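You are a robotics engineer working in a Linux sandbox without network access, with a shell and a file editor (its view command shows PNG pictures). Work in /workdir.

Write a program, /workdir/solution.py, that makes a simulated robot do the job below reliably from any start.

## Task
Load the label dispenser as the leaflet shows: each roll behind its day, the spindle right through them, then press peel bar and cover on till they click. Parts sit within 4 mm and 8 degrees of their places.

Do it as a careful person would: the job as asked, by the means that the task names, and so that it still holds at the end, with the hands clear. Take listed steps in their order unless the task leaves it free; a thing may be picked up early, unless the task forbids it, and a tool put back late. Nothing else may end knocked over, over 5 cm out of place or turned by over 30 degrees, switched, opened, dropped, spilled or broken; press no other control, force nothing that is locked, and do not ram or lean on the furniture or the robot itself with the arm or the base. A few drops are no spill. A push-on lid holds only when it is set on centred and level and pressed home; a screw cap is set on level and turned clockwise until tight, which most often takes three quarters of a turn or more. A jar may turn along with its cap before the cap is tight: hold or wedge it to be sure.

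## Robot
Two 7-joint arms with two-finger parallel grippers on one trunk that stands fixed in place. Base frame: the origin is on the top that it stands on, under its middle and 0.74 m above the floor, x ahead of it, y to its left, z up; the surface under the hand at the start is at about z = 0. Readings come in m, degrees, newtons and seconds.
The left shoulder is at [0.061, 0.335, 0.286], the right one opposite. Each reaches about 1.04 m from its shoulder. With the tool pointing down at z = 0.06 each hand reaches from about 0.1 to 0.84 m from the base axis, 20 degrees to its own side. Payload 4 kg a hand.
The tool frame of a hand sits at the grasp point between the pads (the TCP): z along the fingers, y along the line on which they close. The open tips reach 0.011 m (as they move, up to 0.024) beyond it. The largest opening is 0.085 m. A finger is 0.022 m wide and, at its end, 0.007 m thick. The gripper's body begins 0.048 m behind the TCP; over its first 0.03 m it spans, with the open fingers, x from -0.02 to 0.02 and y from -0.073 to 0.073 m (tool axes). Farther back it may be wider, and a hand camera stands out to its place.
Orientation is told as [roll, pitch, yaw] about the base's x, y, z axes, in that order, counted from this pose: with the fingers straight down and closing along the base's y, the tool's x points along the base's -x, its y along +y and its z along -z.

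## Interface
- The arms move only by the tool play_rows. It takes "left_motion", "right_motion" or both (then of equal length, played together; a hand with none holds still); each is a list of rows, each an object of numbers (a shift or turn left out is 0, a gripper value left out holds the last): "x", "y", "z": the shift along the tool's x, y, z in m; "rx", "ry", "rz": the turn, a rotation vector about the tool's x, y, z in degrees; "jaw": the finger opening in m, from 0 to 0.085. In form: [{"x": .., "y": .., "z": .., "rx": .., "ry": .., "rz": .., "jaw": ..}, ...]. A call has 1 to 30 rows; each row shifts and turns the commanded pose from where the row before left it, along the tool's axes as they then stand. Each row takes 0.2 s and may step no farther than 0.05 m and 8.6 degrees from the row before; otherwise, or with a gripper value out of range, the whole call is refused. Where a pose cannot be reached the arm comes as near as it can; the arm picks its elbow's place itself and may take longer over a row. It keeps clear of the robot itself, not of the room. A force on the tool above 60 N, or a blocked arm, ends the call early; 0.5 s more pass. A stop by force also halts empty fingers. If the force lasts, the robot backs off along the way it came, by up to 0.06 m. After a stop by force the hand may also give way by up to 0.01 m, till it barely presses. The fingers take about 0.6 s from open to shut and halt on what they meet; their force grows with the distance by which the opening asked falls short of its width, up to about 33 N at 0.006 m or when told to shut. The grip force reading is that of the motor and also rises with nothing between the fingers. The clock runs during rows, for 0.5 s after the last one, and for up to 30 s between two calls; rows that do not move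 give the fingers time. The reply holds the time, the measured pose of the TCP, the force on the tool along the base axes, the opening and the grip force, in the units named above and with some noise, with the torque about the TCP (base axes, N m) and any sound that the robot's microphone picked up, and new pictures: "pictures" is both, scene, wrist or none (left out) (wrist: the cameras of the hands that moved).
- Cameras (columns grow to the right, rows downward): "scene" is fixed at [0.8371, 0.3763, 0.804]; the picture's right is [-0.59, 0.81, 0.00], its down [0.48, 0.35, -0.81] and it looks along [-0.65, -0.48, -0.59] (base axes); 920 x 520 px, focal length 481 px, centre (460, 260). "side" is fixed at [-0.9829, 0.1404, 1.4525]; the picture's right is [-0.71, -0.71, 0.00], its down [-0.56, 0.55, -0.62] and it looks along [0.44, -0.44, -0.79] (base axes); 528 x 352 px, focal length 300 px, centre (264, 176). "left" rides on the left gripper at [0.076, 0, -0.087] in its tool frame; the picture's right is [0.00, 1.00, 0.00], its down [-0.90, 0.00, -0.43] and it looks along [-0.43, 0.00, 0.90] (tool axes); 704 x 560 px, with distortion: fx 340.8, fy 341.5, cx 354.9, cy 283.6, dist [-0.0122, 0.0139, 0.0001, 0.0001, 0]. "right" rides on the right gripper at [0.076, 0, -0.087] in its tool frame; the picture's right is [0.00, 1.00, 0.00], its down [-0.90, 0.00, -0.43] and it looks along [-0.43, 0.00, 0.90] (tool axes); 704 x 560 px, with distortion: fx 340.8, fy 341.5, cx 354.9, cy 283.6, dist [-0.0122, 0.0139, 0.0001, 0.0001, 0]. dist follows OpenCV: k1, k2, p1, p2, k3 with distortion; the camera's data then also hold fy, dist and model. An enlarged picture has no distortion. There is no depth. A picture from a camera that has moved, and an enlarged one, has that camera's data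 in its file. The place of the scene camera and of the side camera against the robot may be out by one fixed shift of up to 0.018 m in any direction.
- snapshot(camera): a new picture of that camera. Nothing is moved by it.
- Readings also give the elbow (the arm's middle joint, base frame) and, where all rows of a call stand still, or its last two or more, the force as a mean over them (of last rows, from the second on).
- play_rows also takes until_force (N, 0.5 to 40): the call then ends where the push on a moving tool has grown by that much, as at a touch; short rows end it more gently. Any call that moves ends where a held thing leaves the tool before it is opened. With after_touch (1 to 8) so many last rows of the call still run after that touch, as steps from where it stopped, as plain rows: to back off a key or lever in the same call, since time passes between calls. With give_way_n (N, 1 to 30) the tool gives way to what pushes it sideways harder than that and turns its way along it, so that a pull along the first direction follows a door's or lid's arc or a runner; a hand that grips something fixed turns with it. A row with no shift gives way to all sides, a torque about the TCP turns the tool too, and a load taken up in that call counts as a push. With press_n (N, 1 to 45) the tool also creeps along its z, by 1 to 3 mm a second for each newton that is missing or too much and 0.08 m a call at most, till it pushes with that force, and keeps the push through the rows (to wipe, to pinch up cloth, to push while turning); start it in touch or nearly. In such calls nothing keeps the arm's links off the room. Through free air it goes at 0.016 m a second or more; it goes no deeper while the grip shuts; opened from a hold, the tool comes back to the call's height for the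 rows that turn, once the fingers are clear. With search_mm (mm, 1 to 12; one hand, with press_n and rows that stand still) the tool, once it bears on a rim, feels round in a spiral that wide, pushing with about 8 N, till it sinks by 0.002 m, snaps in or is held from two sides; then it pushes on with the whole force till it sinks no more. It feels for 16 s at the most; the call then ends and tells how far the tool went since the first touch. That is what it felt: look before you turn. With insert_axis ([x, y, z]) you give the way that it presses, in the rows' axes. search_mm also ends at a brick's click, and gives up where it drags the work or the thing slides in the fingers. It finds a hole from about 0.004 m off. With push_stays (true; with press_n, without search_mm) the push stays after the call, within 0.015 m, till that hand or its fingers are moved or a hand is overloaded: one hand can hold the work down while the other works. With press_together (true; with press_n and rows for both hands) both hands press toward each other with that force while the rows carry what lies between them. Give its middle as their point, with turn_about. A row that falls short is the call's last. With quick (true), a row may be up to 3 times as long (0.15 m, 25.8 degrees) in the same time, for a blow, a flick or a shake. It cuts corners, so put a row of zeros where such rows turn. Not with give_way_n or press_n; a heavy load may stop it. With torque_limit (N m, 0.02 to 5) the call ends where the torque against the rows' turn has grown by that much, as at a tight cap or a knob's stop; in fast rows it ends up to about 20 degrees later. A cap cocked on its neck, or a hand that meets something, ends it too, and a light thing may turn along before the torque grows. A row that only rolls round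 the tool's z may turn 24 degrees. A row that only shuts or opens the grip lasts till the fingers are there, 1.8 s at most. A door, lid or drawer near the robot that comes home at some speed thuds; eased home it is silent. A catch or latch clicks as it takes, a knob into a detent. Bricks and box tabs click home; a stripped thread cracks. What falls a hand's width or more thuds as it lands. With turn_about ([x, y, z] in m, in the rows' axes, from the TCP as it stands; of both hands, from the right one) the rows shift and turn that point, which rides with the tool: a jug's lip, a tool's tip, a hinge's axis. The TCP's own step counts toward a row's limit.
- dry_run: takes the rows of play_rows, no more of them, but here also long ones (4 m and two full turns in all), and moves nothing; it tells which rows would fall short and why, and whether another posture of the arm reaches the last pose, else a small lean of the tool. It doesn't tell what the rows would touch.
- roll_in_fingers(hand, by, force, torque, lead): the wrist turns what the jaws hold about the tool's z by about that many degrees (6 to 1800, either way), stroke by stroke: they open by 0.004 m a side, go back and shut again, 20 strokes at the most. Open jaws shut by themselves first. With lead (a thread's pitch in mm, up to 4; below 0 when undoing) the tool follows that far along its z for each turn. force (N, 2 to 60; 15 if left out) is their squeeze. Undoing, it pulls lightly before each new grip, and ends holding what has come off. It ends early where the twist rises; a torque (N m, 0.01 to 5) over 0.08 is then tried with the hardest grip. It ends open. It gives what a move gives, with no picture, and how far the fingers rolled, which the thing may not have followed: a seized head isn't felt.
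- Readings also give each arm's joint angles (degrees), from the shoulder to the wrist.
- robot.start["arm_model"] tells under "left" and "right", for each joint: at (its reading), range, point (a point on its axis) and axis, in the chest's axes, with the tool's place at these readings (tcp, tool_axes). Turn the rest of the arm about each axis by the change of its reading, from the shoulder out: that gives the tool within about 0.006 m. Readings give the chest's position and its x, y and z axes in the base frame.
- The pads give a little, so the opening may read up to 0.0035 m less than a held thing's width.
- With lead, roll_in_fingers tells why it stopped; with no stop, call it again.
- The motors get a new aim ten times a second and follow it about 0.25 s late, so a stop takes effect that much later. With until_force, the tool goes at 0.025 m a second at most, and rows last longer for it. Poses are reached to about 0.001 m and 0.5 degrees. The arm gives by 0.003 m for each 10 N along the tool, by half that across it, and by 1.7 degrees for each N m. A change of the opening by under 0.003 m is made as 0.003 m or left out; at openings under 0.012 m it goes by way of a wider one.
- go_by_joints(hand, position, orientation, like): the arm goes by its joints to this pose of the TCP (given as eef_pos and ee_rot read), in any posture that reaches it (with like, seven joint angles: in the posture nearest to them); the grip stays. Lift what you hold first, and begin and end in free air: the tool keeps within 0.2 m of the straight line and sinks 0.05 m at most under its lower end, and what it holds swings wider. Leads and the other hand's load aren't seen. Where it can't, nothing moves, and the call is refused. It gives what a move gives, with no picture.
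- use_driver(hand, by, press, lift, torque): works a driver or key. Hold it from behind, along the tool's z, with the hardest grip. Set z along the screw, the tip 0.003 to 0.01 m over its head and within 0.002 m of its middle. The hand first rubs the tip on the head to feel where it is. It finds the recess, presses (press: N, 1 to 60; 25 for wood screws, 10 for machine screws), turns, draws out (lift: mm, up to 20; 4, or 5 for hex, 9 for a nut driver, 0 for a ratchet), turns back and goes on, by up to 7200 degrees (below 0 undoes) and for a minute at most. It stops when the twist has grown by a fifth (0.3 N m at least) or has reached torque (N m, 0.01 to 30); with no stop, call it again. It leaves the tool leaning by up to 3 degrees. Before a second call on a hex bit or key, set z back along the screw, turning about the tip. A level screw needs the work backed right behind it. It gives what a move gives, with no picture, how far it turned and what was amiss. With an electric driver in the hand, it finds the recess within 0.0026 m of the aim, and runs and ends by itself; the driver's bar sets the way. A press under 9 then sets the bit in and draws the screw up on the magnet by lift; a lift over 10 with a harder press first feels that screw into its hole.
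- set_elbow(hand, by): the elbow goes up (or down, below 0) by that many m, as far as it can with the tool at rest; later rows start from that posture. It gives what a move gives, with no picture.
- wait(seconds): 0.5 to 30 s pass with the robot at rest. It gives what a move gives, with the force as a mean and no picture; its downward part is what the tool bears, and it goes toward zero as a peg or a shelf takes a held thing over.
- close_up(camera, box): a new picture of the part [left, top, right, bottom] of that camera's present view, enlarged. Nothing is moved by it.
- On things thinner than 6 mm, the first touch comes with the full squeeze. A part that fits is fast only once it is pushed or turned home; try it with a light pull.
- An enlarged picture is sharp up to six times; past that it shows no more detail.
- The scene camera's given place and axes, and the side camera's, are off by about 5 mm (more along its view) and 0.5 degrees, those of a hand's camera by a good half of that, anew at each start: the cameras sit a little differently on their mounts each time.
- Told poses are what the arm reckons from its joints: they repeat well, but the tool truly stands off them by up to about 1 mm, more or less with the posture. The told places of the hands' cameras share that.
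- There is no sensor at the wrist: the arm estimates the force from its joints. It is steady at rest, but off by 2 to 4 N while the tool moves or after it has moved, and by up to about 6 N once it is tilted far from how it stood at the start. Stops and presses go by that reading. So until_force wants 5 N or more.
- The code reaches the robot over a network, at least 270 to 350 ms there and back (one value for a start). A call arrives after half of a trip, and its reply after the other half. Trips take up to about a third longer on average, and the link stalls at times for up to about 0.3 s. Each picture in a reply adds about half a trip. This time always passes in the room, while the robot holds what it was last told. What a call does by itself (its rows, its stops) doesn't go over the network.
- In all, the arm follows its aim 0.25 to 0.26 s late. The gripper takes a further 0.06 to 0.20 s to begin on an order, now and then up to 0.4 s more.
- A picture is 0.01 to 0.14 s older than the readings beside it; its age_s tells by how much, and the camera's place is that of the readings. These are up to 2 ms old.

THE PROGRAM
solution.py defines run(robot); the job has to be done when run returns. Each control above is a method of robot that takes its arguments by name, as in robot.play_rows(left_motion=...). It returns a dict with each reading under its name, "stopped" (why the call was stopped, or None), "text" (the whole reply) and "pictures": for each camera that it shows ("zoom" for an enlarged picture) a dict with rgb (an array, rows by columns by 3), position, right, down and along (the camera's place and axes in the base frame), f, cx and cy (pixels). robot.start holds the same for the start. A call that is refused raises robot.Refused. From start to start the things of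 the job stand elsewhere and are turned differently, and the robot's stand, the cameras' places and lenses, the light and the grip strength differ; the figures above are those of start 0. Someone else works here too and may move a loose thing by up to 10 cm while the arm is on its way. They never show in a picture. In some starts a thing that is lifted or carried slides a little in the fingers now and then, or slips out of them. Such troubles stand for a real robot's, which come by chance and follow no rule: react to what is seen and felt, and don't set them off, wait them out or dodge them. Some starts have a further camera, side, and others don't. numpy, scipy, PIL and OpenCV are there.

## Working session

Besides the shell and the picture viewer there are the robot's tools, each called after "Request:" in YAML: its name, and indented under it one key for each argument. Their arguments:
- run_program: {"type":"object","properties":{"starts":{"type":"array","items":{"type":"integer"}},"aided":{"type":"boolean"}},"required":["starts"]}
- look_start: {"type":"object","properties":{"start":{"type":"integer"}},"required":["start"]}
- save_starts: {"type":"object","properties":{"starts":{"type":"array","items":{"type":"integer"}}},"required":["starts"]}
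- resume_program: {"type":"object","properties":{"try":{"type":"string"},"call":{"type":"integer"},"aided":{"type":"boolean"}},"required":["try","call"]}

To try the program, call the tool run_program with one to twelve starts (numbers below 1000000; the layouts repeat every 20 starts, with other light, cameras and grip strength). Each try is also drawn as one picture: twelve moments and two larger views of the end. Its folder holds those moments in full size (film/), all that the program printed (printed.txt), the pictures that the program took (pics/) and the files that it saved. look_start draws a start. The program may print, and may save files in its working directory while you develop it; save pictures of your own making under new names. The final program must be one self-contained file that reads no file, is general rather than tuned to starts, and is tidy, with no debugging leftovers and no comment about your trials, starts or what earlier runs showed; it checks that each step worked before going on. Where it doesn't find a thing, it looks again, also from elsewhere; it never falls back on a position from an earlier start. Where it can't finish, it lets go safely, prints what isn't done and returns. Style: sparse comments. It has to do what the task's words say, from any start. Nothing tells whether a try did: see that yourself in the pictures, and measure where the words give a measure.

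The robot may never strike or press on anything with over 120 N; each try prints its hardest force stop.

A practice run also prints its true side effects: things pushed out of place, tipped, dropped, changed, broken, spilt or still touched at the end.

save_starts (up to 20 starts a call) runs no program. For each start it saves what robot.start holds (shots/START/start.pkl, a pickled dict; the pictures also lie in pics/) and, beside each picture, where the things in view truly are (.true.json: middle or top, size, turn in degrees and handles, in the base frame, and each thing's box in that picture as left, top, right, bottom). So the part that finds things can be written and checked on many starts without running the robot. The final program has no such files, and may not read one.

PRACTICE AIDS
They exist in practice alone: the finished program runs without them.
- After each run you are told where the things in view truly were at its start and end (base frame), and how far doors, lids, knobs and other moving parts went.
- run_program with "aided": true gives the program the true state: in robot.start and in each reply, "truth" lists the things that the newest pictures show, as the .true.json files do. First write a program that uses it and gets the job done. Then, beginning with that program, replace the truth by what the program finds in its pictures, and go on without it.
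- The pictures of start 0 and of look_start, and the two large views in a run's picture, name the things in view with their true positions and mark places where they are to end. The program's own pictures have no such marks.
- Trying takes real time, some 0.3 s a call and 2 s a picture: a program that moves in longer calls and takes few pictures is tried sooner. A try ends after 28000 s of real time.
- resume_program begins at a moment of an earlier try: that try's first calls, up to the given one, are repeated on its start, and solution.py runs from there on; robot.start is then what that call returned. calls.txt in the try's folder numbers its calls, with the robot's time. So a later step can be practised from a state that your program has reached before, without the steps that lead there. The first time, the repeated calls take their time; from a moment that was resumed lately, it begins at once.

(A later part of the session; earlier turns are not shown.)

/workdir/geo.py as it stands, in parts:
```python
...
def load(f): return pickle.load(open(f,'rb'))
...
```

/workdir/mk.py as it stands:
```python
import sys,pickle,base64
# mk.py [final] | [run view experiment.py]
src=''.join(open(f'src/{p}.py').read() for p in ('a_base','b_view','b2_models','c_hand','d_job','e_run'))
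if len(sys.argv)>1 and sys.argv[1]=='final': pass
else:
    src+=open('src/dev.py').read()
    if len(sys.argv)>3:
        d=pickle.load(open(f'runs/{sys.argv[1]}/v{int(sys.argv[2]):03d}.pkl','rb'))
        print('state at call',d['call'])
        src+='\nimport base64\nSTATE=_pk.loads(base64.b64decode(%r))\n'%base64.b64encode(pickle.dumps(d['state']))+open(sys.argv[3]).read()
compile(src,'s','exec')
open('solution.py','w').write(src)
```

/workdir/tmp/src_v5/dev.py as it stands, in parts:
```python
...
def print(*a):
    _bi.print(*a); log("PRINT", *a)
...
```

View /workdir/runs/049_start174/film.png

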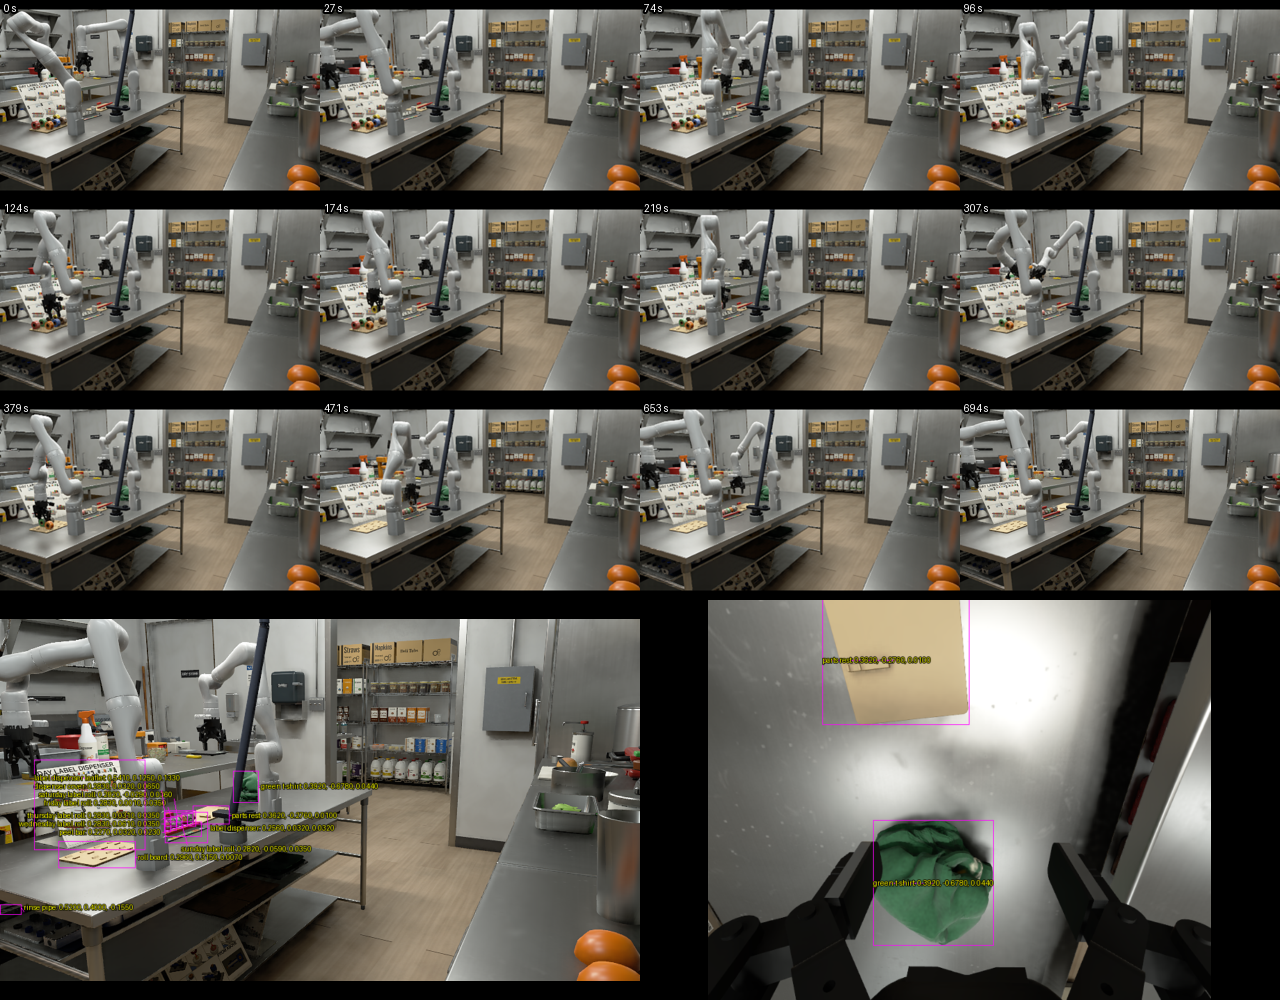

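```bash
cd /workdir && cmp solution.py runs/049_start174/solution.py && echo same && cp -r src tmp/src_v6 && cp solution.py tmp/final_v6.py; grep -H . runs/049_start*/printed.txt
```

```text
same
runs/049_start169/printed.txt:Monday roll: it slipped out of the fingers
runs/049_start174/printed.txt:Thursday roll: it slipped out of the fingers
```

Request:
run_program:
  starts: [180,182,183,185,186,193,195,197]

```text
start 180: the program ran to its end; ended at 640 s after 319 calls; force stops 0; side effects: none; picture: runs/050_start180/film.png
truly, at the start (base frame, m): label dispenser middle [0.28, -0.039, 0.032], turned 151.0 degrees; monday label roll middle [0.244, 0.243, 0.034], turned 7.0 degrees; tuesday label roll middle [0.339, 0.17, 0.034], turned 7.0 degrees; wednesday label roll middle [0.319, 0.336, 0.034], turned 7.0 degrees; thursday label roll middle [0.251, 0.187, 0.034], turned 7.0 degrees; friday label roll middle [0.326, 0.281, 0.034], turned 7.0 degrees; saturday label roll middle [0.237, 0.298, 0.034], turned 7.0 degrees; sunday label roll middle [0.332, 0.225, 0.034], turned 7.0 degrees; roll spindle middle [0.312, -0.322, 0.021], turned 179.0 degrees; peel bar middle [0.346, -0.32, 0.023], turned -91.0 degrees; dispenser cover middle [0.413, -0.321, 0.025], turned -91.0 degrees; label dispenser leaflet middle [0.581, -0.036, 0.133], turned -87.0 degrees; roll board middle [0.286, 0.248, 0.007], turned -83.0 degrees; parts rest middle [0.371, -0.32, 0.01], turned -91.0 degrees
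truly, at the end (base frame, m): label dispenser middle [0.254, -0.028, 0.032], turned -90.0 degrees; monday label roll middle [0.281, 0.063, 0.036], turned 0.0 degrees; tuesday label roll middle [0.281, 0.032, 0.035], turned 180.0 degrees; wednesday label roll middle [0.281, 0.003, 0.035], turned 180.0 degrees; thursday label roll middle [0.281, -0.027, 0.035], turned 0.0 degrees; friday label roll middle [0.281, -0.057, 0.035], turned 180.0 degrees; saturday label roll middle [0.281, -0.087, 0.036], turned 0.0 degrees; sunday label roll middle [0.281, -0.117, 0.035], turned -180.0 degrees; roll spindle middle [0.281, -0.042, 0.034], turned -180.0 degrees; peel bar middle [0.225, -0.028, 0.023], turned -90.0 degrees; dispenser cover middle [0.281, -0.028, 0.065], turned -90.0 degrees; parts rest middle [0.372, -0.32, 0.01], turned -91.0 degrees; green t-shirt middle [0.392, -0.728, 0.044], its own corners (two of the hem, then the upper outer ends) [[0.297, -0.737, 0.005], [0.402, -0.708, 0.002], [0.311, -0.857, 0.012], [0.322, -0.668, 0.001]], the middle of its top edge [0.503, -0.76, 0.005], 12% lying open; roll board middle [0.286, 0.248, 0.007], turned -83.0 degrees

start 182: the program ran to its end; ended at 656 s after 316 calls; force stops 0; side effects: none; picture: runs/050_start182/film.png
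truly, at the start (base frame, m): label dispenser middle [0.333, 0.137, 0.032], turned 84.0 degrees; monday label roll middle [0.249, 0.391, 0.034], turned 10.0 degrees; tuesday label roll middle [0.349, 0.324, 0.034], turned 10.0 degrees; wednesday label roll middle [0.319, 0.489, 0.034], turned 10.0 degrees; thursday label roll middle [0.259, 0.336, 0.034], turned 10.0 degrees; friday label roll middle [0.329, 0.434, 0.034], turned 10.0 degrees; saturday label roll middle [0.239, 0.446, 0.034], turned 10.0 degrees; sunday label roll middle [0.339, 0.379, 0.034], turned 10.0 degrees; roll spindle middle [0.315, -0.174, 0.021], turned 179.0 degrees; peel bar middle [0.349, -0.172, 0.023], turned -91.0 degrees; dispenser cover middle [0.416, -0.173, 0.025], turned -91.0 degrees; label dispenser leaflet middle [0.582, 0.077, 0.133], turned -87.0 degrees; roll board middle [0.292, 0.399, 0.007], turned -80.0 degrees; parts rest middle [0.374, -0.173, 0.01], turned -91.0 degrees
truly, at the end (base frame, m): label dispenser middle [0.257, 0.125, 0.032], turned -90.0 degrees; monday label roll middle [0.284, 0.216, 0.036], turned 0.0 degrees; tuesday label roll middle [0.284, 0.186, 0.035], turned 180.0 degrees; wednesday label roll middle [0.284, 0.156, 0.035], turned 180.0 degrees; thursday label roll middle [0.284, 0.126, 0.036], turned 0.0 degrees; friday label roll middle [0.284, 0.096, 0.035], turned 180.0 degrees; saturday label roll middle [0.284, 0.066, 0.036], turned 0.0 degrees; sunday label roll middle [0.284, 0.036, 0.035], turned 180.0 degrees; roll spindle middle [0.284, 0.112, 0.034], turned 180.0 degrees; peel bar middle [0.228, 0.125, 0.023], turned -90.0 degrees; dispenser cover middle [0.284, 0.125, 0.065], turned -90.0 degrees; green t-shirt middle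 [0.392, -0.578, 0.044], its own corners (two of the hem, then the upper outer ends) [[0.297, -0.587, 0.005], [0.402, -0.558, 0.002], [0.311, -0.707, 0.012], [0.322, -0.518, 0.001]], the middle of its top edge [0.503, -0.61, 0.005], 12% lying open; roll board middle [0.292, 0.399, 0.007], turned -80.0 degrees; parts rest middle [0.374, -0.173, 0.01], turned -91.0 degrees; label dispenser leaflet middle [0.582, 0.077, 0.133], turned -87.0 degrees
truly, parts that move: brown delivery carton back wall turns from 90 (shut) to 0 (open) degrees: 178 at the start, 178 to 178 on the way, 178 at the end; brown delivery carton back bottom flap turns from 90 (shut) to 0 (open) degrees: 0 at the start, 0 to 0 on the way, 0 at the end; brown delivery carton left wall turns from 90 (shut) to 0 (open) degrees: 2 at the start, 2 to 2 on the way, 2 at the end; brown delivery carton left bottom flap turns from 90 (shut) to 0 (open) degrees: 0 at the start, 0 to 0 on the way, 0 at the end

start 183: the program ran to its end; ended at 643 s after 315 calls; force stops 0; side effects: none; picture: runs/050_start183/film.png
truly, at the start (base frame, m): label dispenser middle [0.285, 0.023, 0.032], turned 128.0 degrees; monday label roll middle [0.248, 0.315, 0.034], turned -3.0 degrees; tuesday label roll middle [0.33, 0.227, 0.034], turned -3.0 degrees; wednesday label roll middle [0.339, 0.394, 0.034], turned -3.0 degrees; thursday label roll middle [0.246, 0.259, 0.034], turned -3.0 degrees; friday label roll middle [0.336, 0.339, 0.034], turned -3.0 degrees; saturday label roll middle [0.251, 0.371, 0.034], turned -3.0 degrees; sunday label roll middle [0.333, 0.283, 0.034], turned -3.0 degrees; roll spindle middle [0.308, -0.284, 0.021], turned 180.0 degrees; peel bar middle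 [0.342, -0.282, 0.023], turned -90.0 degrees; dispenser cover middle [0.409, -0.283, 0.025], turned -90.0 degrees; label dispenser leaflet middle [0.576, 0.057, 0.133], turned -90.0 degrees; parts rest middle [0.367, -0.283, 0.01], turned -90.0 degrees; roll board middle [0.291, 0.313, 0.007], turned -93.0 degrees
truly, at the end (base frame, m): label dispenser middle [0.255, 0.024, 0.032], turned -90.0 degrees; monday label roll middle [0.282, 0.114, 0.036], turned 0.0 degrees; tuesday label roll middle [0.282, 0.084, 0.035], turned 180.0 degrees; wednesday label roll middle [0.282, 0.054, 0.035], turned 0.0 degrees; thursday label roll middle [0.282, 0.024, 0.036], turned 0.0 degrees; friday label roll middle [0.282, -0.006, 0.035], turned 180.0 degrees; saturday label roll middle [0.282, -0.035, 0.036], turned 0.0 degrees; sunday label roll middle [0.282, -0.065, 0.035], turned 180.0 degrees; roll spindle middle [0.282, 0.011, 0.034], turned 180.0 degrees; peel bar middle [0.226, 0.024, 0.023], turned -90.0 degrees; dispenser cover middle [0.282, 0.024, 0.065], turned -90.0 degrees; green t-shirt middle [0.392, -0.678, 0.044], its own corners (two of the hem, then the upper outer ends) [[0.297, -0.687, 0.005], [0.402, -0.658, 0.002], [0.311, -0.807, 0.012], [0.322, -0.618, 0.001]], the middle of its top edge [0.503, -0.71, 0.005], 12% lying open; parts rest middle [0.368, -0.282, 0.01], turned -90.0 degrees; roll board middle [0.293, 0.313, 0.007], turned -93.0 degrees
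truly, parts that move: brown delivery carton back bottom flap turns from 90 (shut) to 0 (open) degrees: 0 at the start, 0 to 0 on the way, 0 at the end; brown delivery carton left bottom flap turns from 90 (shut) to 0 (open) degrees: 0 at the start, 0 to 0 on the way, 0 at the end

start 185: the program ran to its end; ended at 1210 s after 575 calls; force stops 0; side effects: none; picture: runs/050_start185/film.png
truly, at the start (base frame, m): label dispenser middle [0.258, 0.026, 0.032], turned 176.0 degrees; monday label roll middle [0.252, 0.312, 0.034], turned 4.0 degrees; tuesday label roll middle [0.343, 0.234, 0.034], turned 4.0 degrees; wednesday label roll middle [0.332, 0.401, 0.034], turned 4.0 degrees; thursday label roll middle [0.255, 0.256, 0.034], turned 4.0 degrees; friday label roll middle [0.336, 0.345, 0.034], turned 4.0 degrees; saturday label roll middle [0.248, 0.368, 0.034], turned 4.0 degrees; sunday label roll middle [0.339, 0.29, 0.034], turned 4.0 degrees; roll spindle middle [0.307, -0.253, 0.021], turned -177.0 degrees; peel bar middle [0.341, -0.25, 0.023], turned -87.0 degrees; dispenser cover middle [0.408, -0.247, 0.025], turned -87.0 degrees; roll board middle [0.295, 0.315, 0.007], turned -86.0 degrees; label dispenser leaflet middle [0.576, 0.016, 0.133], turned -89.0 degrees; parts rest middle [0.366, -0.248, 0.01], turned -87.0 degrees
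truly, at the end (base frame, m): label dispenser middle [0.256, 0.038, 0.032], turned -90.0 degrees; monday label roll middle [0.283, 0.127, 0.036], turned 0.0 degrees; tuesday label roll middle [0.283, 0.097, 0.035], turned 179.0 degrees; wednesday label roll middle [0.283, 0.068, 0.035], turned 179.0 degrees; thursday label roll middle [0.283, 0.037, 0.035], turned 180.0 degrees; friday label roll middle [0.282, 0.007, 0.035], turned 179.0 degrees; saturday label roll middle [0.282, -0.023, 0.035], turned 0.0 degrees; sunday label roll middle [0.282, -0.053, 0.035], turned 179.0 degrees; roll spindle middle [0.283, 0.024, 0.034], turned 180.0 degrees; peel bar middle [0.227, 0.038, 0.023], turned -90.0 degrees; dispenser cover middle [0.283, 0.038, 0.065], turned -91.0 degrees; green t-shirt middle [0.392, -0.678, 0.044], its own corners (two of the hem, then the upper outer ends) [[0.297, -0.687, 0.005], [0.402, -0.658, 0.002], [0.311, -0.807, 0.012], [0.322, -0.618, 0.001]], the middle of its top edge [0.503, -0.71, 0.005], 12% lying open; roll board middle [0.295, 0.315, 0.007], turned -87.0 degrees; parts rest middle [0.367, -0.248, 0.01], turned -87.0 degrees
truly, parts that move: brown delivery carton back wall turns from 90 (shut) to 0 (open) degrees: 178 at the start, 178 to 178 on the way, 178 at the end; brown delivery carton back bottom flap turns from 90 (shut) to 0 (open) degrees: 0 at the start, 0 to 0 on the way, 0 at the end; brown delivery carton left wall turns from 90 (shut) to 0 (open) degrees: 2 at the start, 2 to 2 on the way, 2 at the end; brown delivery carton left bottom flap turns from 90 (shut) to 0 (open) degrees: 0 at the start, 0 to 0 on the way, 0 at the end
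Thursday roll: it slipped out of the fingers
peel bar: it does not click
peel bar: it does not click
peel bar: it does not click
peel bar: it does not click

start 186: the program ran to its end; ended at 632 s after 315 calls; force stops 0; side effects: none; picture: runs/050_start186/film.png
truly, at the start (base frame, m): label dispenser middle [0.294, 0.119, 0.032], turned -175.0 degrees; monday label roll middle [0.246, 0.353, 0.034], turned 9.0 degrees; tuesday label roll middle [0.344, 0.284, 0.034], turned 9.0 degrees; wednesday label roll middle [0.317, 0.45, 0.034], turned 9.0 degrees; thursday label roll middle [0.255, 0.298, 0.034], turned 9.0 degrees; friday label roll middle [0.326, 0.395, 0.034], turned 9.0 degrees; saturday label roll middle [0.237, 0.408, 0.034], turned 9.0 degrees; sunday label roll middle [0.335, 0.34, 0.034], turned 9.0 degrees; roll spindle middle [0.314, -0.229, 0.021], turned 179.0 degrees; peel bar middle [0.349, -0.227, 0.023], turned -91.0 degrees; dispenser cover middle [0.416, -0.229, 0.025], turned -91.0 degrees; label dispenser leaflet middle [0.579, 0.042, 0.133], turned -93.0 degrees; parts rest middle [0.374, -0.228, 0.01], turned -91.0 degrees; roll board middle [0.288, 0.36, 0.007], turned -81.0 degrees
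truly, at the end (base frame, m): label dispenser middle [0.255, 0.077, 0.032], turned -90.0 degrees; monday label roll middle [0.282, 0.168, 0.036], turned 0.0 degrees; tuesday label roll middle [0.282, 0.138, 0.035], turned 180.0 degrees; wednesday label roll middle [0.282, 0.108, 0.035], turned 180.0 degrees; thursday label roll middle [0.282, 0.078, 0.036], turned 0.0 degrees; friday label roll middle [0.282, 0.048, 0.035], turned 180.0 degrees; saturday label roll middle [0.282, 0.018, 0.036], turned 0.0 degrees; sunday label roll middle [0.282, -0.012, 0.035], turned 180.0 degrees; roll spindle middle [0.282, 0.063, 0.034], turned 180.0 degrees; peel bar middle [0.226, 0.077, 0.023], turned -90.0 degrees; dispenser cover middle [0.282, 0.077, 0.065], turned -90.0 degrees; green t-shirt middle [0.392, -0.628, 0.044], its own corners (two of the hem, then the upper outer ends) [[0.297, -0.637, 0.005], [0.402, -0.608, 0.002], [0.311, -0.757, 0.012], [0.322, -0.568, 0.001]], the middle of its top edge [0.503, -0.66, 0.005], 12% lying open; roll board middle [0.287, 0.36, 0.007], turned -81.0 degrees; parts rest middle [0.374, -0.228, 0.01], turned -91.0 degrees; rinse pipe middle [0.52, 0.45, -0.155], turned -90.0 degrees

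start 193: the program ran to its end; ended at 650 s after 322 calls; force stops 0; side effects: none; picture: runs/050_start193/film.png
truly, at the start (base frame, m): label dispenser middle [0.289, 0.144, 0.032], turned -72.0 degrees; monday label roll middle [0.257, 0.416, 0.034], turned -5.0 degrees; tuesday label roll middle [0.335, 0.325, 0.034], turned -5.0 degrees; wednesday label roll middle [0.349, 0.493, 0.034], turned -5.0 degrees; thursday label roll middle [0.252, 0.36, 0.034], turned -5.0 degrees; friday label roll middle [0.345, 0.437, 0.034], turned -5.0 degrees; saturday label roll middle [0.261, 0.472, 0.034], turned -5.0 degrees; sunday label roll middle [0.34, 0.381, 0.034], turned -5.0 degrees; roll spindle middle [0.304, -0.164, 0.021], turned -177.0 degrees; peel bar middle [0.338, -0.16, 0.023], turned -87.0 degrees; dispenser cover middle [0.405, -0.157, 0.025], turned -87.0 degrees; label dispenser leaflet middle [0.583, 0.139, 0.133], turned -89.0 degrees; parts rest middle [0.363, -0.159, 0.01], turned -87.0 degrees; roll board middle [0.299, 0.413, 0.007], turned -95.0 degrees
truly, at the end (base frame, m): label dispenser middle [0.255, 0.144, 0.032], turned -90.0 degrees; monday label roll middle [0.283, 0.235, 0.035], turned 180.0 degrees; tuesday label roll middle [0.283, 0.205, 0.035], turned 180.0 degrees; wednesday label roll middle [0.283, 0.175, 0.035], turned 180.0 degrees; thursday label roll middle [0.282, 0.145, 0.036], turned 0.0 degrees; friday label roll middle [0.282, 0.115, 0.035], turned 180.0 degrees; saturday label roll middle [0.282, 0.085, 0.035], turned 0.0 degrees; sunday label roll middle [0.282, 0.055, 0.035], turned 180.0 degrees; roll spindle middle [0.282, 0.13, 0.034], turned 180.0 degrees; peel bar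 middle [0.226, 0.145, 0.023], turned -90.0 degrees; dispenser cover middle [0.282, 0.144, 0.065], turned -90.0 degrees; green t-shirt middle [0.392, -0.578, 0.044], its own corners (two of the hem, then the upper outer ends) [[0.297, -0.587, 0.005], [0.402, -0.558, 0.002], [0.311, -0.707, 0.012], [0.322, -0.518, 0.001]], the middle of its top edge [0.503, -0.61, 0.005], 12% lying open; roll board middle [0.299, 0.413, 0.007], turned -95.0 degrees; label dispenser leaflet middle [0.583, 0.139, 0.133], turned -89.0 degrees; parts rest middle [0.364, -0.159, 0.01], turned -87.0 degrees

start 195: the program ran to its end; ended at 625 s after 326 calls; force stops 0; side effects: none; picture: runs/050_start195/film.png
truly, at the start (base frame, m): label dispenser middle [0.276, 0.034, 0.032], turned 103.0 degrees; monday label roll middle [0.248, 0.312, 0.034], turned 1.0 degrees; tuesday label roll middle [0.336, 0.23, 0.034], turned 1.0 degrees; wednesday label roll middle [0.333, 0.398, 0.034], turned 1.0 degrees; thursday label roll middle [0.249, 0.256, 0.034], turned 1.0 degrees; friday label roll middle [0.334, 0.342, 0.034], turned 1.0 degrees; saturday label roll middle [0.247, 0.368, 0.034], turned 1.0 degrees; sunday label roll middle [0.335, 0.286, 0.034], turned 1.0 degrees; roll spindle middle [0.306, -0.305, 0.021], turned 178.0 degrees; peel bar middle [0.341, -0.304, 0.023], turned -92.0 degrees; dispenser cover middle [0.399, -0.318, 0.025], turned 92.0 degrees; label dispenser leaflet middle [0.574, 0.018, 0.133], turned -91.0 degrees; roll board middle [0.291, 0.313, 0.007], turned -89.0 degrees; parts rest middle [0.366, -0.305, 0.01], turned -92.0 degrees
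truly, at the end (base frame, m): label dispenser middle [0.256, 0.031, 0.032], turned -91.0 degrees; monday label roll middle [0.284, 0.121, 0.036], turned -1.0 degrees; tuesday label roll middle [0.283, 0.091, 0.035], turned 179.0 degrees; wednesday label roll middle [0.283, 0.06, 0.035], turned 179.0 degrees; thursday label roll middle [0.283, 0.031, 0.036], turned -1.0 degrees; friday label roll middle [0.282, 0.001, 0.035], turned 179.0 degrees; saturday label roll middle [0.282, -0.029, 0.036], turned -1.0 degrees; sunday label roll middle [0.282, -0.059, 0.035], turned 179.0 degrees; roll spindle middle [0.283, 0.016, 0.034], turned 179.0 degrees; peel bar middle [0.227, 0.031, 0.023], turned -91.0 degrees; dispenser cover middle [0.283, 0.03, 0.065], turned 89.0 degrees; parts rest middle [0.366, -0.305, 0.01], turned -92.0 degrees; green t-shirt middle [0.392, -0.677, 0.044], its own corners (two of the hem, then the upper outer ends) [[0.297, -0.687, 0.005], [0.402, -0.658, 0.002], [0.312, -0.807, 0.012], [0.322, -0.617, 0.001]], the middle of its top edge [0.503, -0.71, 0.005], 12% lying open; roll board middle [0.29, 0.313, 0.007], turned -89.0 degrees; rinse pipe middle [0.52, 0.4, -0.155], turned -90.0 degrees

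start 197: the program ran to its end; ended at 675 s after 341 calls; force stops 0; side effects: none; picture: runs/050_start197/film.png
truly, at the start (base frame, m): label dispenser middle [0.268, -0.011, 0.032], turned 7.0 degrees; monday label roll middle [0.236, 0.3, 0.034], turned 4.0 degrees; tuesday label roll middle [0.328, 0.222, 0.034], turned 4.0 degrees; wednesday label roll middle [0.317, 0.389, 0.034], turned 4.0 degrees; thursday label roll middle [0.24, 0.244, 0.034], turned 4.0 degrees; friday label roll middle [0.32, 0.333, 0.034], turned 4.0 degrees; saturday label roll middle [0.233, 0.356, 0.034], turned 4.0 degrees; sunday label roll middle [0.324, 0.278, 0.034], turned 4.0 degrees; roll spindle middle [0.307, -0.264, 0.021], turned -178.0 degrees; peel bar middle [0.341, -0.26, 0.023], turned -88.0 degrees; dispenser cover middle [0.408, -0.258, 0.025], turned -88.0 degrees; roll board middle [0.279, 0.303, 0.007], turned -86.0 degrees; parts rest middle [0.366, -0.26, 0.01], turned -88.0 degrees; label dispenser leaflet middle [0.574, 0.042, 0.133], turned -93.0 degrees
truly, at the end (base frame, m): label dispenser middle [0.256, 0.029, 0.032], turned -90.0 degrees; monday label roll middle [0.283, 0.119, 0.035], turned 0.0 degrees; tuesday label roll middle [0.283, 0.089, 0.035], turned 180.0 degrees; wednesday label roll middle [0.283, 0.058, 0.035], turned 180.0 degrees; thursday label roll middle [0.283, 0.028, 0.036], turned 0.0 degrees; friday label roll middle [0.282, -0.002, 0.035], turned 180.0 degrees; saturday label roll middle [0.282, -0.032, 0.035], turned 0.0 degrees; sunday label roll middle [0.282, -0.062, 0.035], turned 180.0 degrees; roll spindle middle [0.283, 0.015, 0.034], turned 180.0 degrees; peel bar middle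 [0.227, 0.029, 0.023], turned -90.0 degrees; dispenser cover middle [0.283, 0.029, 0.065], turned -90.0 degrees; green t-shirt middle [0.392, -0.678, 0.044], its own corners (two of the hem, then the upper outer ends) [[0.297, -0.687, 0.005], [0.402, -0.658, 0.002], [0.311, -0.807, 0.012], [0.322, -0.618, 0.001]], the middle of its top edge [0.503, -0.71, 0.005], 12% lying open; parts rest middle [0.366, -0.26, 0.01], turned -88.0 degrees; roll board middle [0.279, 0.303, 0.007], turned -86.0 degrees
cover: it slipped out of the fingers
```

```bash
cd /workdir && python3 - <<'E'
import json,glob,numpy as np,cv2
C=[l.split() for l in open('runs/050_start185/calls.txt')]
shots=[c for c in C if c[3] in('snapshot','close_up')]
fs=[f for f in sorted(glob.glob('runs/050_start185/pics/*.json')) if 'true' not in f and not f.split('/')[-1].startswith('000')]
print(len(shots),len(fs))
for c,f in zip(shots,fs):
    if 290<int(c[0])<400 or int(c[0])>500:
        d=json.load(open(f)); print(c[0],c[1],f.split('/')[-1][:-5],np.round(d['position'],3),np.round(d['along'],2))
print(' '.join(f'{c[0]}:{c[1]}' for c in C[300:345]))
E
```

```text
138 138
301 611.2 346_right [ 0.293 -0.02   0.133] [-0.1  -0.41 -0.91]
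306 618.5 352_right [ 0.284 -0.093  0.251] [-0.   -0.01 -1.  ]
308 621.9 354_zoom [ 0.472 -0.244  0.263] [-0.47 -0.02 -0.88]
310 624.6 356_zoom [ 0.343 -0.248  0.296] [ 0.  0. -1.]
313 630.1 359_zoom [ 0.338 -0.143  0.163] [ 0.02 -0.43 -0.9 ]
315 633.0 361_zoom [ 0.338 -0.143  0.124] [ 0.02 -0.43 -0.9 ]
322 645.9 368_right [0.228 0.144 0.155] [ 0.   -0.43 -0.9 ]
342 681.3 389_zoom [0.236 0.061 0.272] [ 0.   -0.09 -1.  ]
344 684.1 392_zoom [0.357 0.038 0.265] [-0.47  0.   -0.88]
346 686.9 394_zoom [0.241 0.068 0.302] [-0.04 -0.1  -0.99]
349 695.2 397_zoom [0.227 0.142 0.172] [ 0.   -0.39 -0.92]
351 698.1 399_zoom [0.227 0.144 0.134] [ 0.   -0.39 -0.92]
359 717.7 407_right [ 0.487 -0.086  0.258] [-0.43  0.9   0.  ]
362 726.0 411_zoom [0.432 0.157 0.26 ] [-0.43 -0.9  -0.  ]
364 729.0 413_left [0.433 0.115 0.259] [-0.43 -0.9   0.  ]
374 758.0 423_left [ 0.227 -0.016  0.155] [ 0.01  0.43 -0.9 ]
395 801.9 445_zoom [0.238 0.06  0.271] [ 0.   -0.09 -1.  ]
397 804.6 448_zoom [0.358 0.036 0.266] [-0.46 -0.   -0.89]
399 807.4 450_zoom [0.241 0.064 0.296] [-0.04 -0.1  -0.99]
501 1050.5 557_zoom [0.237 0.06  0.271] [ 0.   -0.09 -1.  ]
503 1053.3 559_zoom [0.357 0.035 0.267] [-0.47  0.   -0.89]
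505 1056.0 561_zoom [0.239 0.063 0.296] [-0.04 -0.09 -1.  ]
508 1067.4 564_zoom [0.229 0.146 0.164] [-0.   -0.43 -0.9 ]
510 1070.3 566_zoom [0.229 0.147 0.125] [-0.   -0.43 -0.9 ]
518 1090.1 574_right [ 0.486 -0.087  0.26 ] [-0.43  0.9  -0.  ]
521 1098.7 577_zoom [0.432 0.156 0.261] [-0.44 -0.9   0.  ]
523 1101.7 580_left [0.432 0.116 0.26 ] [-0.44 -0.9   0.  ]
533 1130.5 590_left [ 0.23  -0.016  0.155] [-0.    0.43 -0.91]
547 1152.5 604_zoom [ 0.255 -0.012  0.273] [-0.06  0.19 -0.98]
550 1160.9 608_zoom [ 0.41  -0.116  0.266] [ 0.01 -0.47 -0.88]
552 1163.7 610_zoom [ 0.409 -0.247  0.294] [ 0.  0. -1.]
556 1172.6 614_right [ 0.406 -0.171  0.152] [ 0.03 -0.43 -0.9 ]
558 1175.5 616_right [ 0.405 -0.17   0.113] [ 0.03 -0.43 -0.9 ]
565 1188.5 623_right [0.286 0.113 0.184] [ 0.01 -0.42 -0.91]
574 1204.0 632_zoom [0.237 0.061 0.274] [ 0.01 -0.08 -1.  ]
301:611.2 302:613.0 303:614.4 304:616.0 305:618.2 306:618.5 307:621.5 308:621.9 309:624.3 310:624.6 311:627.5 312:629.8 313:630.1 314:632.7 315:633.0 316:634.4 317:635.8 318:637.4 319:639.9 320:643.7 321:645.5 322:645.9 323:647.5 324:649.4 325:651.2 326:652.6 327:653.6 328:656.6 329:657.7 330:661.2 331:662.3 332:663.5 333:664.7 334:666.4 335:668.0 336:671.4 337:675.1 338:676.1 339:678.0 340:679.0 341:681.0 342:681.3 343:683.8 344:684.1 345:686.6
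```

```bash
cd /workdir && python3 - <<'E'
import cv2,numpy as np
fs=['361_zoom','368_right','389_zoom','394_zoom','423_left','445_zoom','590_left','604_zoom']
ims=[]
for f in fs:
    im=cv2.resize(cv2.imread(f'runs/050_start185/pics/{f}.png'),(470,374),interpolation=cv2.INTER_AREA); cv2.putText(im,f,(5,20),0,.6,(0,255,255),2); ims.append(im)
cv2.imwrite('tmp/a.png',np.vstack([np.hstack(ims[i:i+4]) for i in (0,4)]))
E
cat > x.py <<'E'
def run(robot):
    s = robot.start
    print({k: s[k] for k in s if k.startswith('right') and 'joint' not in k}, s.get('stopped'))
E
ls runs/050_start185
```

```text
calls.txt
film
film.png
pics
printed.txt
solution.py
```

View /workdir/tmp/a.png

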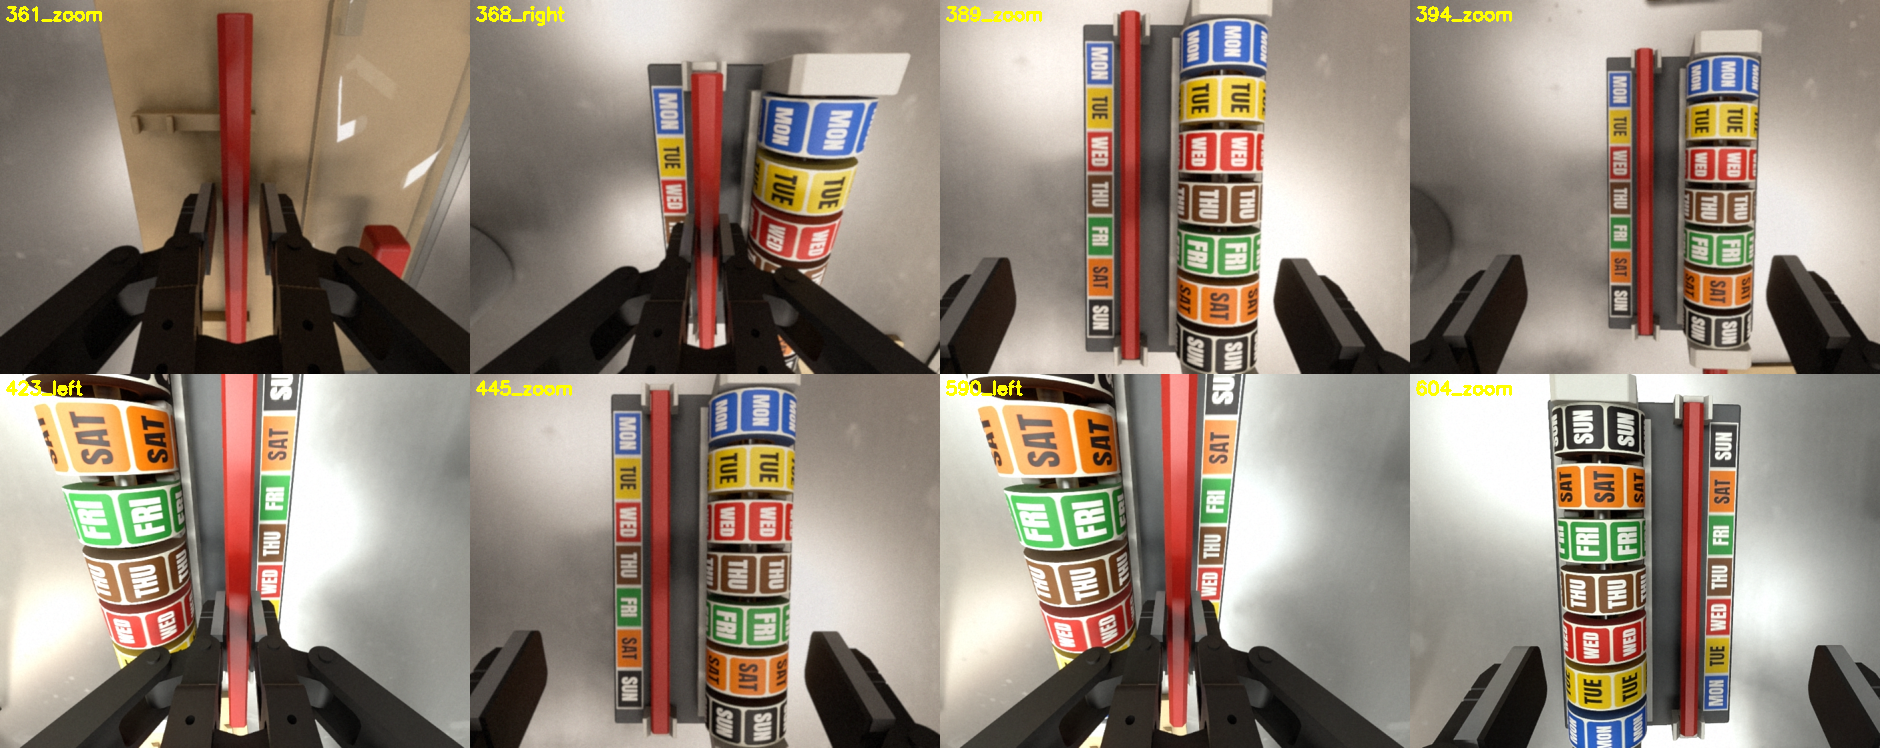

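```bash
cd /workdir && python3 mk.py && grep -h "peel bar in \(check_hold\|grasp\)" runs/047_*/log.txt runs/044_*/log.txt | grep check_hold | cut -c1-170
```

```text
fit peel bar in check_hold v[79]: [228.  127.2  53.8] yaw -90.12 tilt -0.09 slid [ 0.3  0.5  0.6 -0.   0.  -0.1]
fit peel bar in check_hold v[75]: [225.4 -32.2  55. ] yaw -89.99 tilt -0.29 slid [-0.   0.   0.7  0.   0.  -0. ]
fit peel bar in check_hold v[76]: [225.3  30.7  53.6] yaw -90.67 tilt 0.04 slid [ 0.2 -0.2  1.5 -0.   0.  -0.3]
fit peel bar in check_hold v[75]: [227.7  30.5  53.8] yaw -89.67 tilt 0.27 slid [-0.9 -0.2  1.6 -0.  -0.   0.1]
fit peel bar in check_hold v[75]: [226.3  89.   50.9] yaw -90.06 tilt 0.17 slid [ 0.6  0.3 -1.2 -0.  -0.   0.1]
fit peel bar in check_hold v[75]: [226.9  28.8  61.7] yaw -90.57 tilt -0.28 slid [ 0.3 -0.4  7.4  0.   0.   0.2]
fit peel bar in check_hold v[77]: [224.7 -65.2  55. ] yaw -90.17 tilt -0.09 slid [-0.2 -0.1  1.  -0.  -0.   0.1]
fit peel bar in check_hold v[76]: [224.5  25.5  56.9] yaw -89.26 tilt 0.18 slid [-0.1 -1.1  3.5  0.   0.   0.5]
fit peel bar in check_hold v[75]: [224.4  30.5  53.6] yaw -89.56 tilt 0.02 slid [-1.2 -0.6  0.6 -0.   0.   0.2]
fit peel bar in check_hold v[81]: [227.2 -13.3  54.4] yaw -90.08 tilt 0.03 slid [ 0.6  0.1  0.9 -0.  -0.  -0.1]
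fit peel bar in check_hold v[76]: [226.9  27.3  53.3] yaw -90.70 tilt -0.13 slid [-0.   0.1  0.6 -0.  -0.  -0.1]
fit peel bar in check_hold v[81]: [225.8  28.6  53.4] yaw -89.79 tilt -0.12 slid [ 0.   0.  -1.3 -0.  -0.   0.3]
fit peel bar in check_hold v[76]: [230.2 -22.   53.2] yaw -90.29 tilt -0.23 slid [ 0.8  0.   0.4  0.  -0.  -0.1]
fit peel bar in check_hold v[76]: [227.1  24.1  52.4] yaw -90.71 tilt -0.13 slid [ 0.7 -0.6  0.1 -0.  -0.  -0.2]
fit peel bar in check_hold v[75]: [224.9 113.4  53.1] yaw -90.15 tilt 0.17 slid [-0.2 -0.1  0.4  0.   0.   0.1]
fit peel bar in check_hold v[80]: [383.3 -13.4 242.8] yaw -0.46 tilt -0.61 slid [-0.2 -0.6  0.2  0.  -0.  -0.2]
fit peel bar in check_hold v[83]: [227.   25.6  51.6] yaw -89.85 tilt -0.16 slid [-0.   0.1 -2.2  0.   0.   0.1]
fit peel bar in check_hold v[89]: [227.1  24.7  52.6] yaw -89.84 tilt -0.18 slid [ 0.1  0.1 -0.   0.   0.   0. ]
fit peel bar in check_hold v[75]: [229.3  41.6  54.1] yaw -89.86 tilt -0.26 slid [ 0.2  0.7  0.2 -0.   0.  -0.2]
fit peel bar in check_hold v[79]: [226.   70.1  53.3] yaw -89.43 tilt -0.15 slid [-1.  -0.8  0.3  0.   0.   0.4]
fit peel bar in check_hold v[76]: [227.   15.1  53.2] yaw -90.35 tilt -0.20 slid [-0.5 -0.5  0.1  0.   0.   0.1]
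fit peel bar in check_hold v[79]: [228.6  29.7  54.5] yaw -89.62 tilt -0.12 slid [ 0.5  0.1  0.5  0.  -0.   0.1]
fit peel bar in check_hold v[81]: [228.3 142.4  54.1] yaw -90.38 tilt -0.17 slid [ 0.7  0.4  0.2  0.  -0.  -0. ]
fit peel bar in check_hold v[80]: [227.3  32.4  54.1] yaw -90.06 tilt -0.25 slid [-0.   0.3  0.9  0.  -0.   0.2]
```

Request:
run_program:
  starts: [185]

```text
start 185: the program ran to its end; ended at 625 s after 313 calls; force stops 0; side effects: none; picture: runs/051_start185/film.png
truly, at the start (base frame, m): label dispenser middle [0.258, 0.026, 0.032], turned 176.0 degrees; monday label roll middle [0.252, 0.312, 0.034], turned 4.0 degrees; tuesday label roll middle [0.343, 0.234, 0.034], turned 4.0 degrees; wednesday label roll middle [0.332, 0.401, 0.034], turned 4.0 degrees; thursday label roll middle [0.255, 0.256, 0.034], turned 4.0 degrees; friday label roll middle [0.336, 0.345, 0.034], turned 4.0 degrees; saturday label roll middle [0.248, 0.368, 0.034], turned 4.0 degrees; sunday label roll middle [0.339, 0.29, 0.034], turned 4.0 degrees; roll spindle middle [0.307, -0.253, 0.021], turned -177.0 degrees; peel bar middle [0.341, -0.25, 0.023], turned -87.0 degrees; dispenser cover middle [0.408, -0.247, 0.025], turned -87.0 degrees; roll board middle [0.295, 0.315, 0.007], turned -86.0 degrees; label dispenser leaflet middle [0.576, 0.016, 0.133], turned -89.0 degrees; parts rest middle [0.366, -0.248, 0.01], turned -87.0 degrees
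truly, at the end (base frame, m): label dispenser middle [0.256, 0.038, 0.032], turned -90.0 degrees; monday label roll middle [0.283, 0.127, 0.036], turned 0.0 degrees; tuesday label roll middle [0.283, 0.097, 0.035], turned 180.0 degrees; wednesday label roll middle [0.283, 0.067, 0.035], turned 180.0 degrees; thursday label roll middle [0.283, 0.037, 0.036], turned 0.0 degrees; friday label roll middle [0.283, 0.007, 0.035], turned 180.0 degrees; saturday label roll middle [0.283, -0.023, 0.036], turned 0.0 degrees; sunday label roll middle [0.283, -0.053, 0.035], turned 180.0 degrees; roll spindle middle [0.283, 0.024, 0.034], turned 180.0 degrees; peel bar middle [0.227, 0.038, 0.023], turned -90.0 degrees; dispenser cover middle [0.283, 0.038, 0.065], turned -90.0 degrees; green t-shirt middle [0.392, -0.678, 0.044], its own corners (two of the hem, then the upper outer ends) [[0.297, -0.687, 0.005], [0.402, -0.658, 0.002], [0.311, -0.807, 0.012], [0.322, -0.618, 0.001]], the middle of its top edge [0.503, -0.71, 0.005], 12% lying open; roll board middle [0.295, 0.315, 0.007], turned -86.0 degrees; parts rest middle [0.366, -0.248, 0.01], turned -87.0 degrees
truly, parts that move: brown delivery carton back wall turns from 90 (shut) to 0 (open) degrees: 178 at the start, 178 to 178 on the way, 178 at the end; brown delivery carton back bottom flap turns from 90 (shut) to 0 (open) degrees: 0 at the start, 0 to 0 on the way, 0 at the end; brown delivery carton left wall turns from 90 (shut) to 0 (open) degrees: 2 at the start, 2 to 2 on the way, 2 at the end; brown delivery carton left bottom flap turns from 90 (shut) to 0 (open) degrees: 0 at the start, 0 to 0 on the way, 0 at the end
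```

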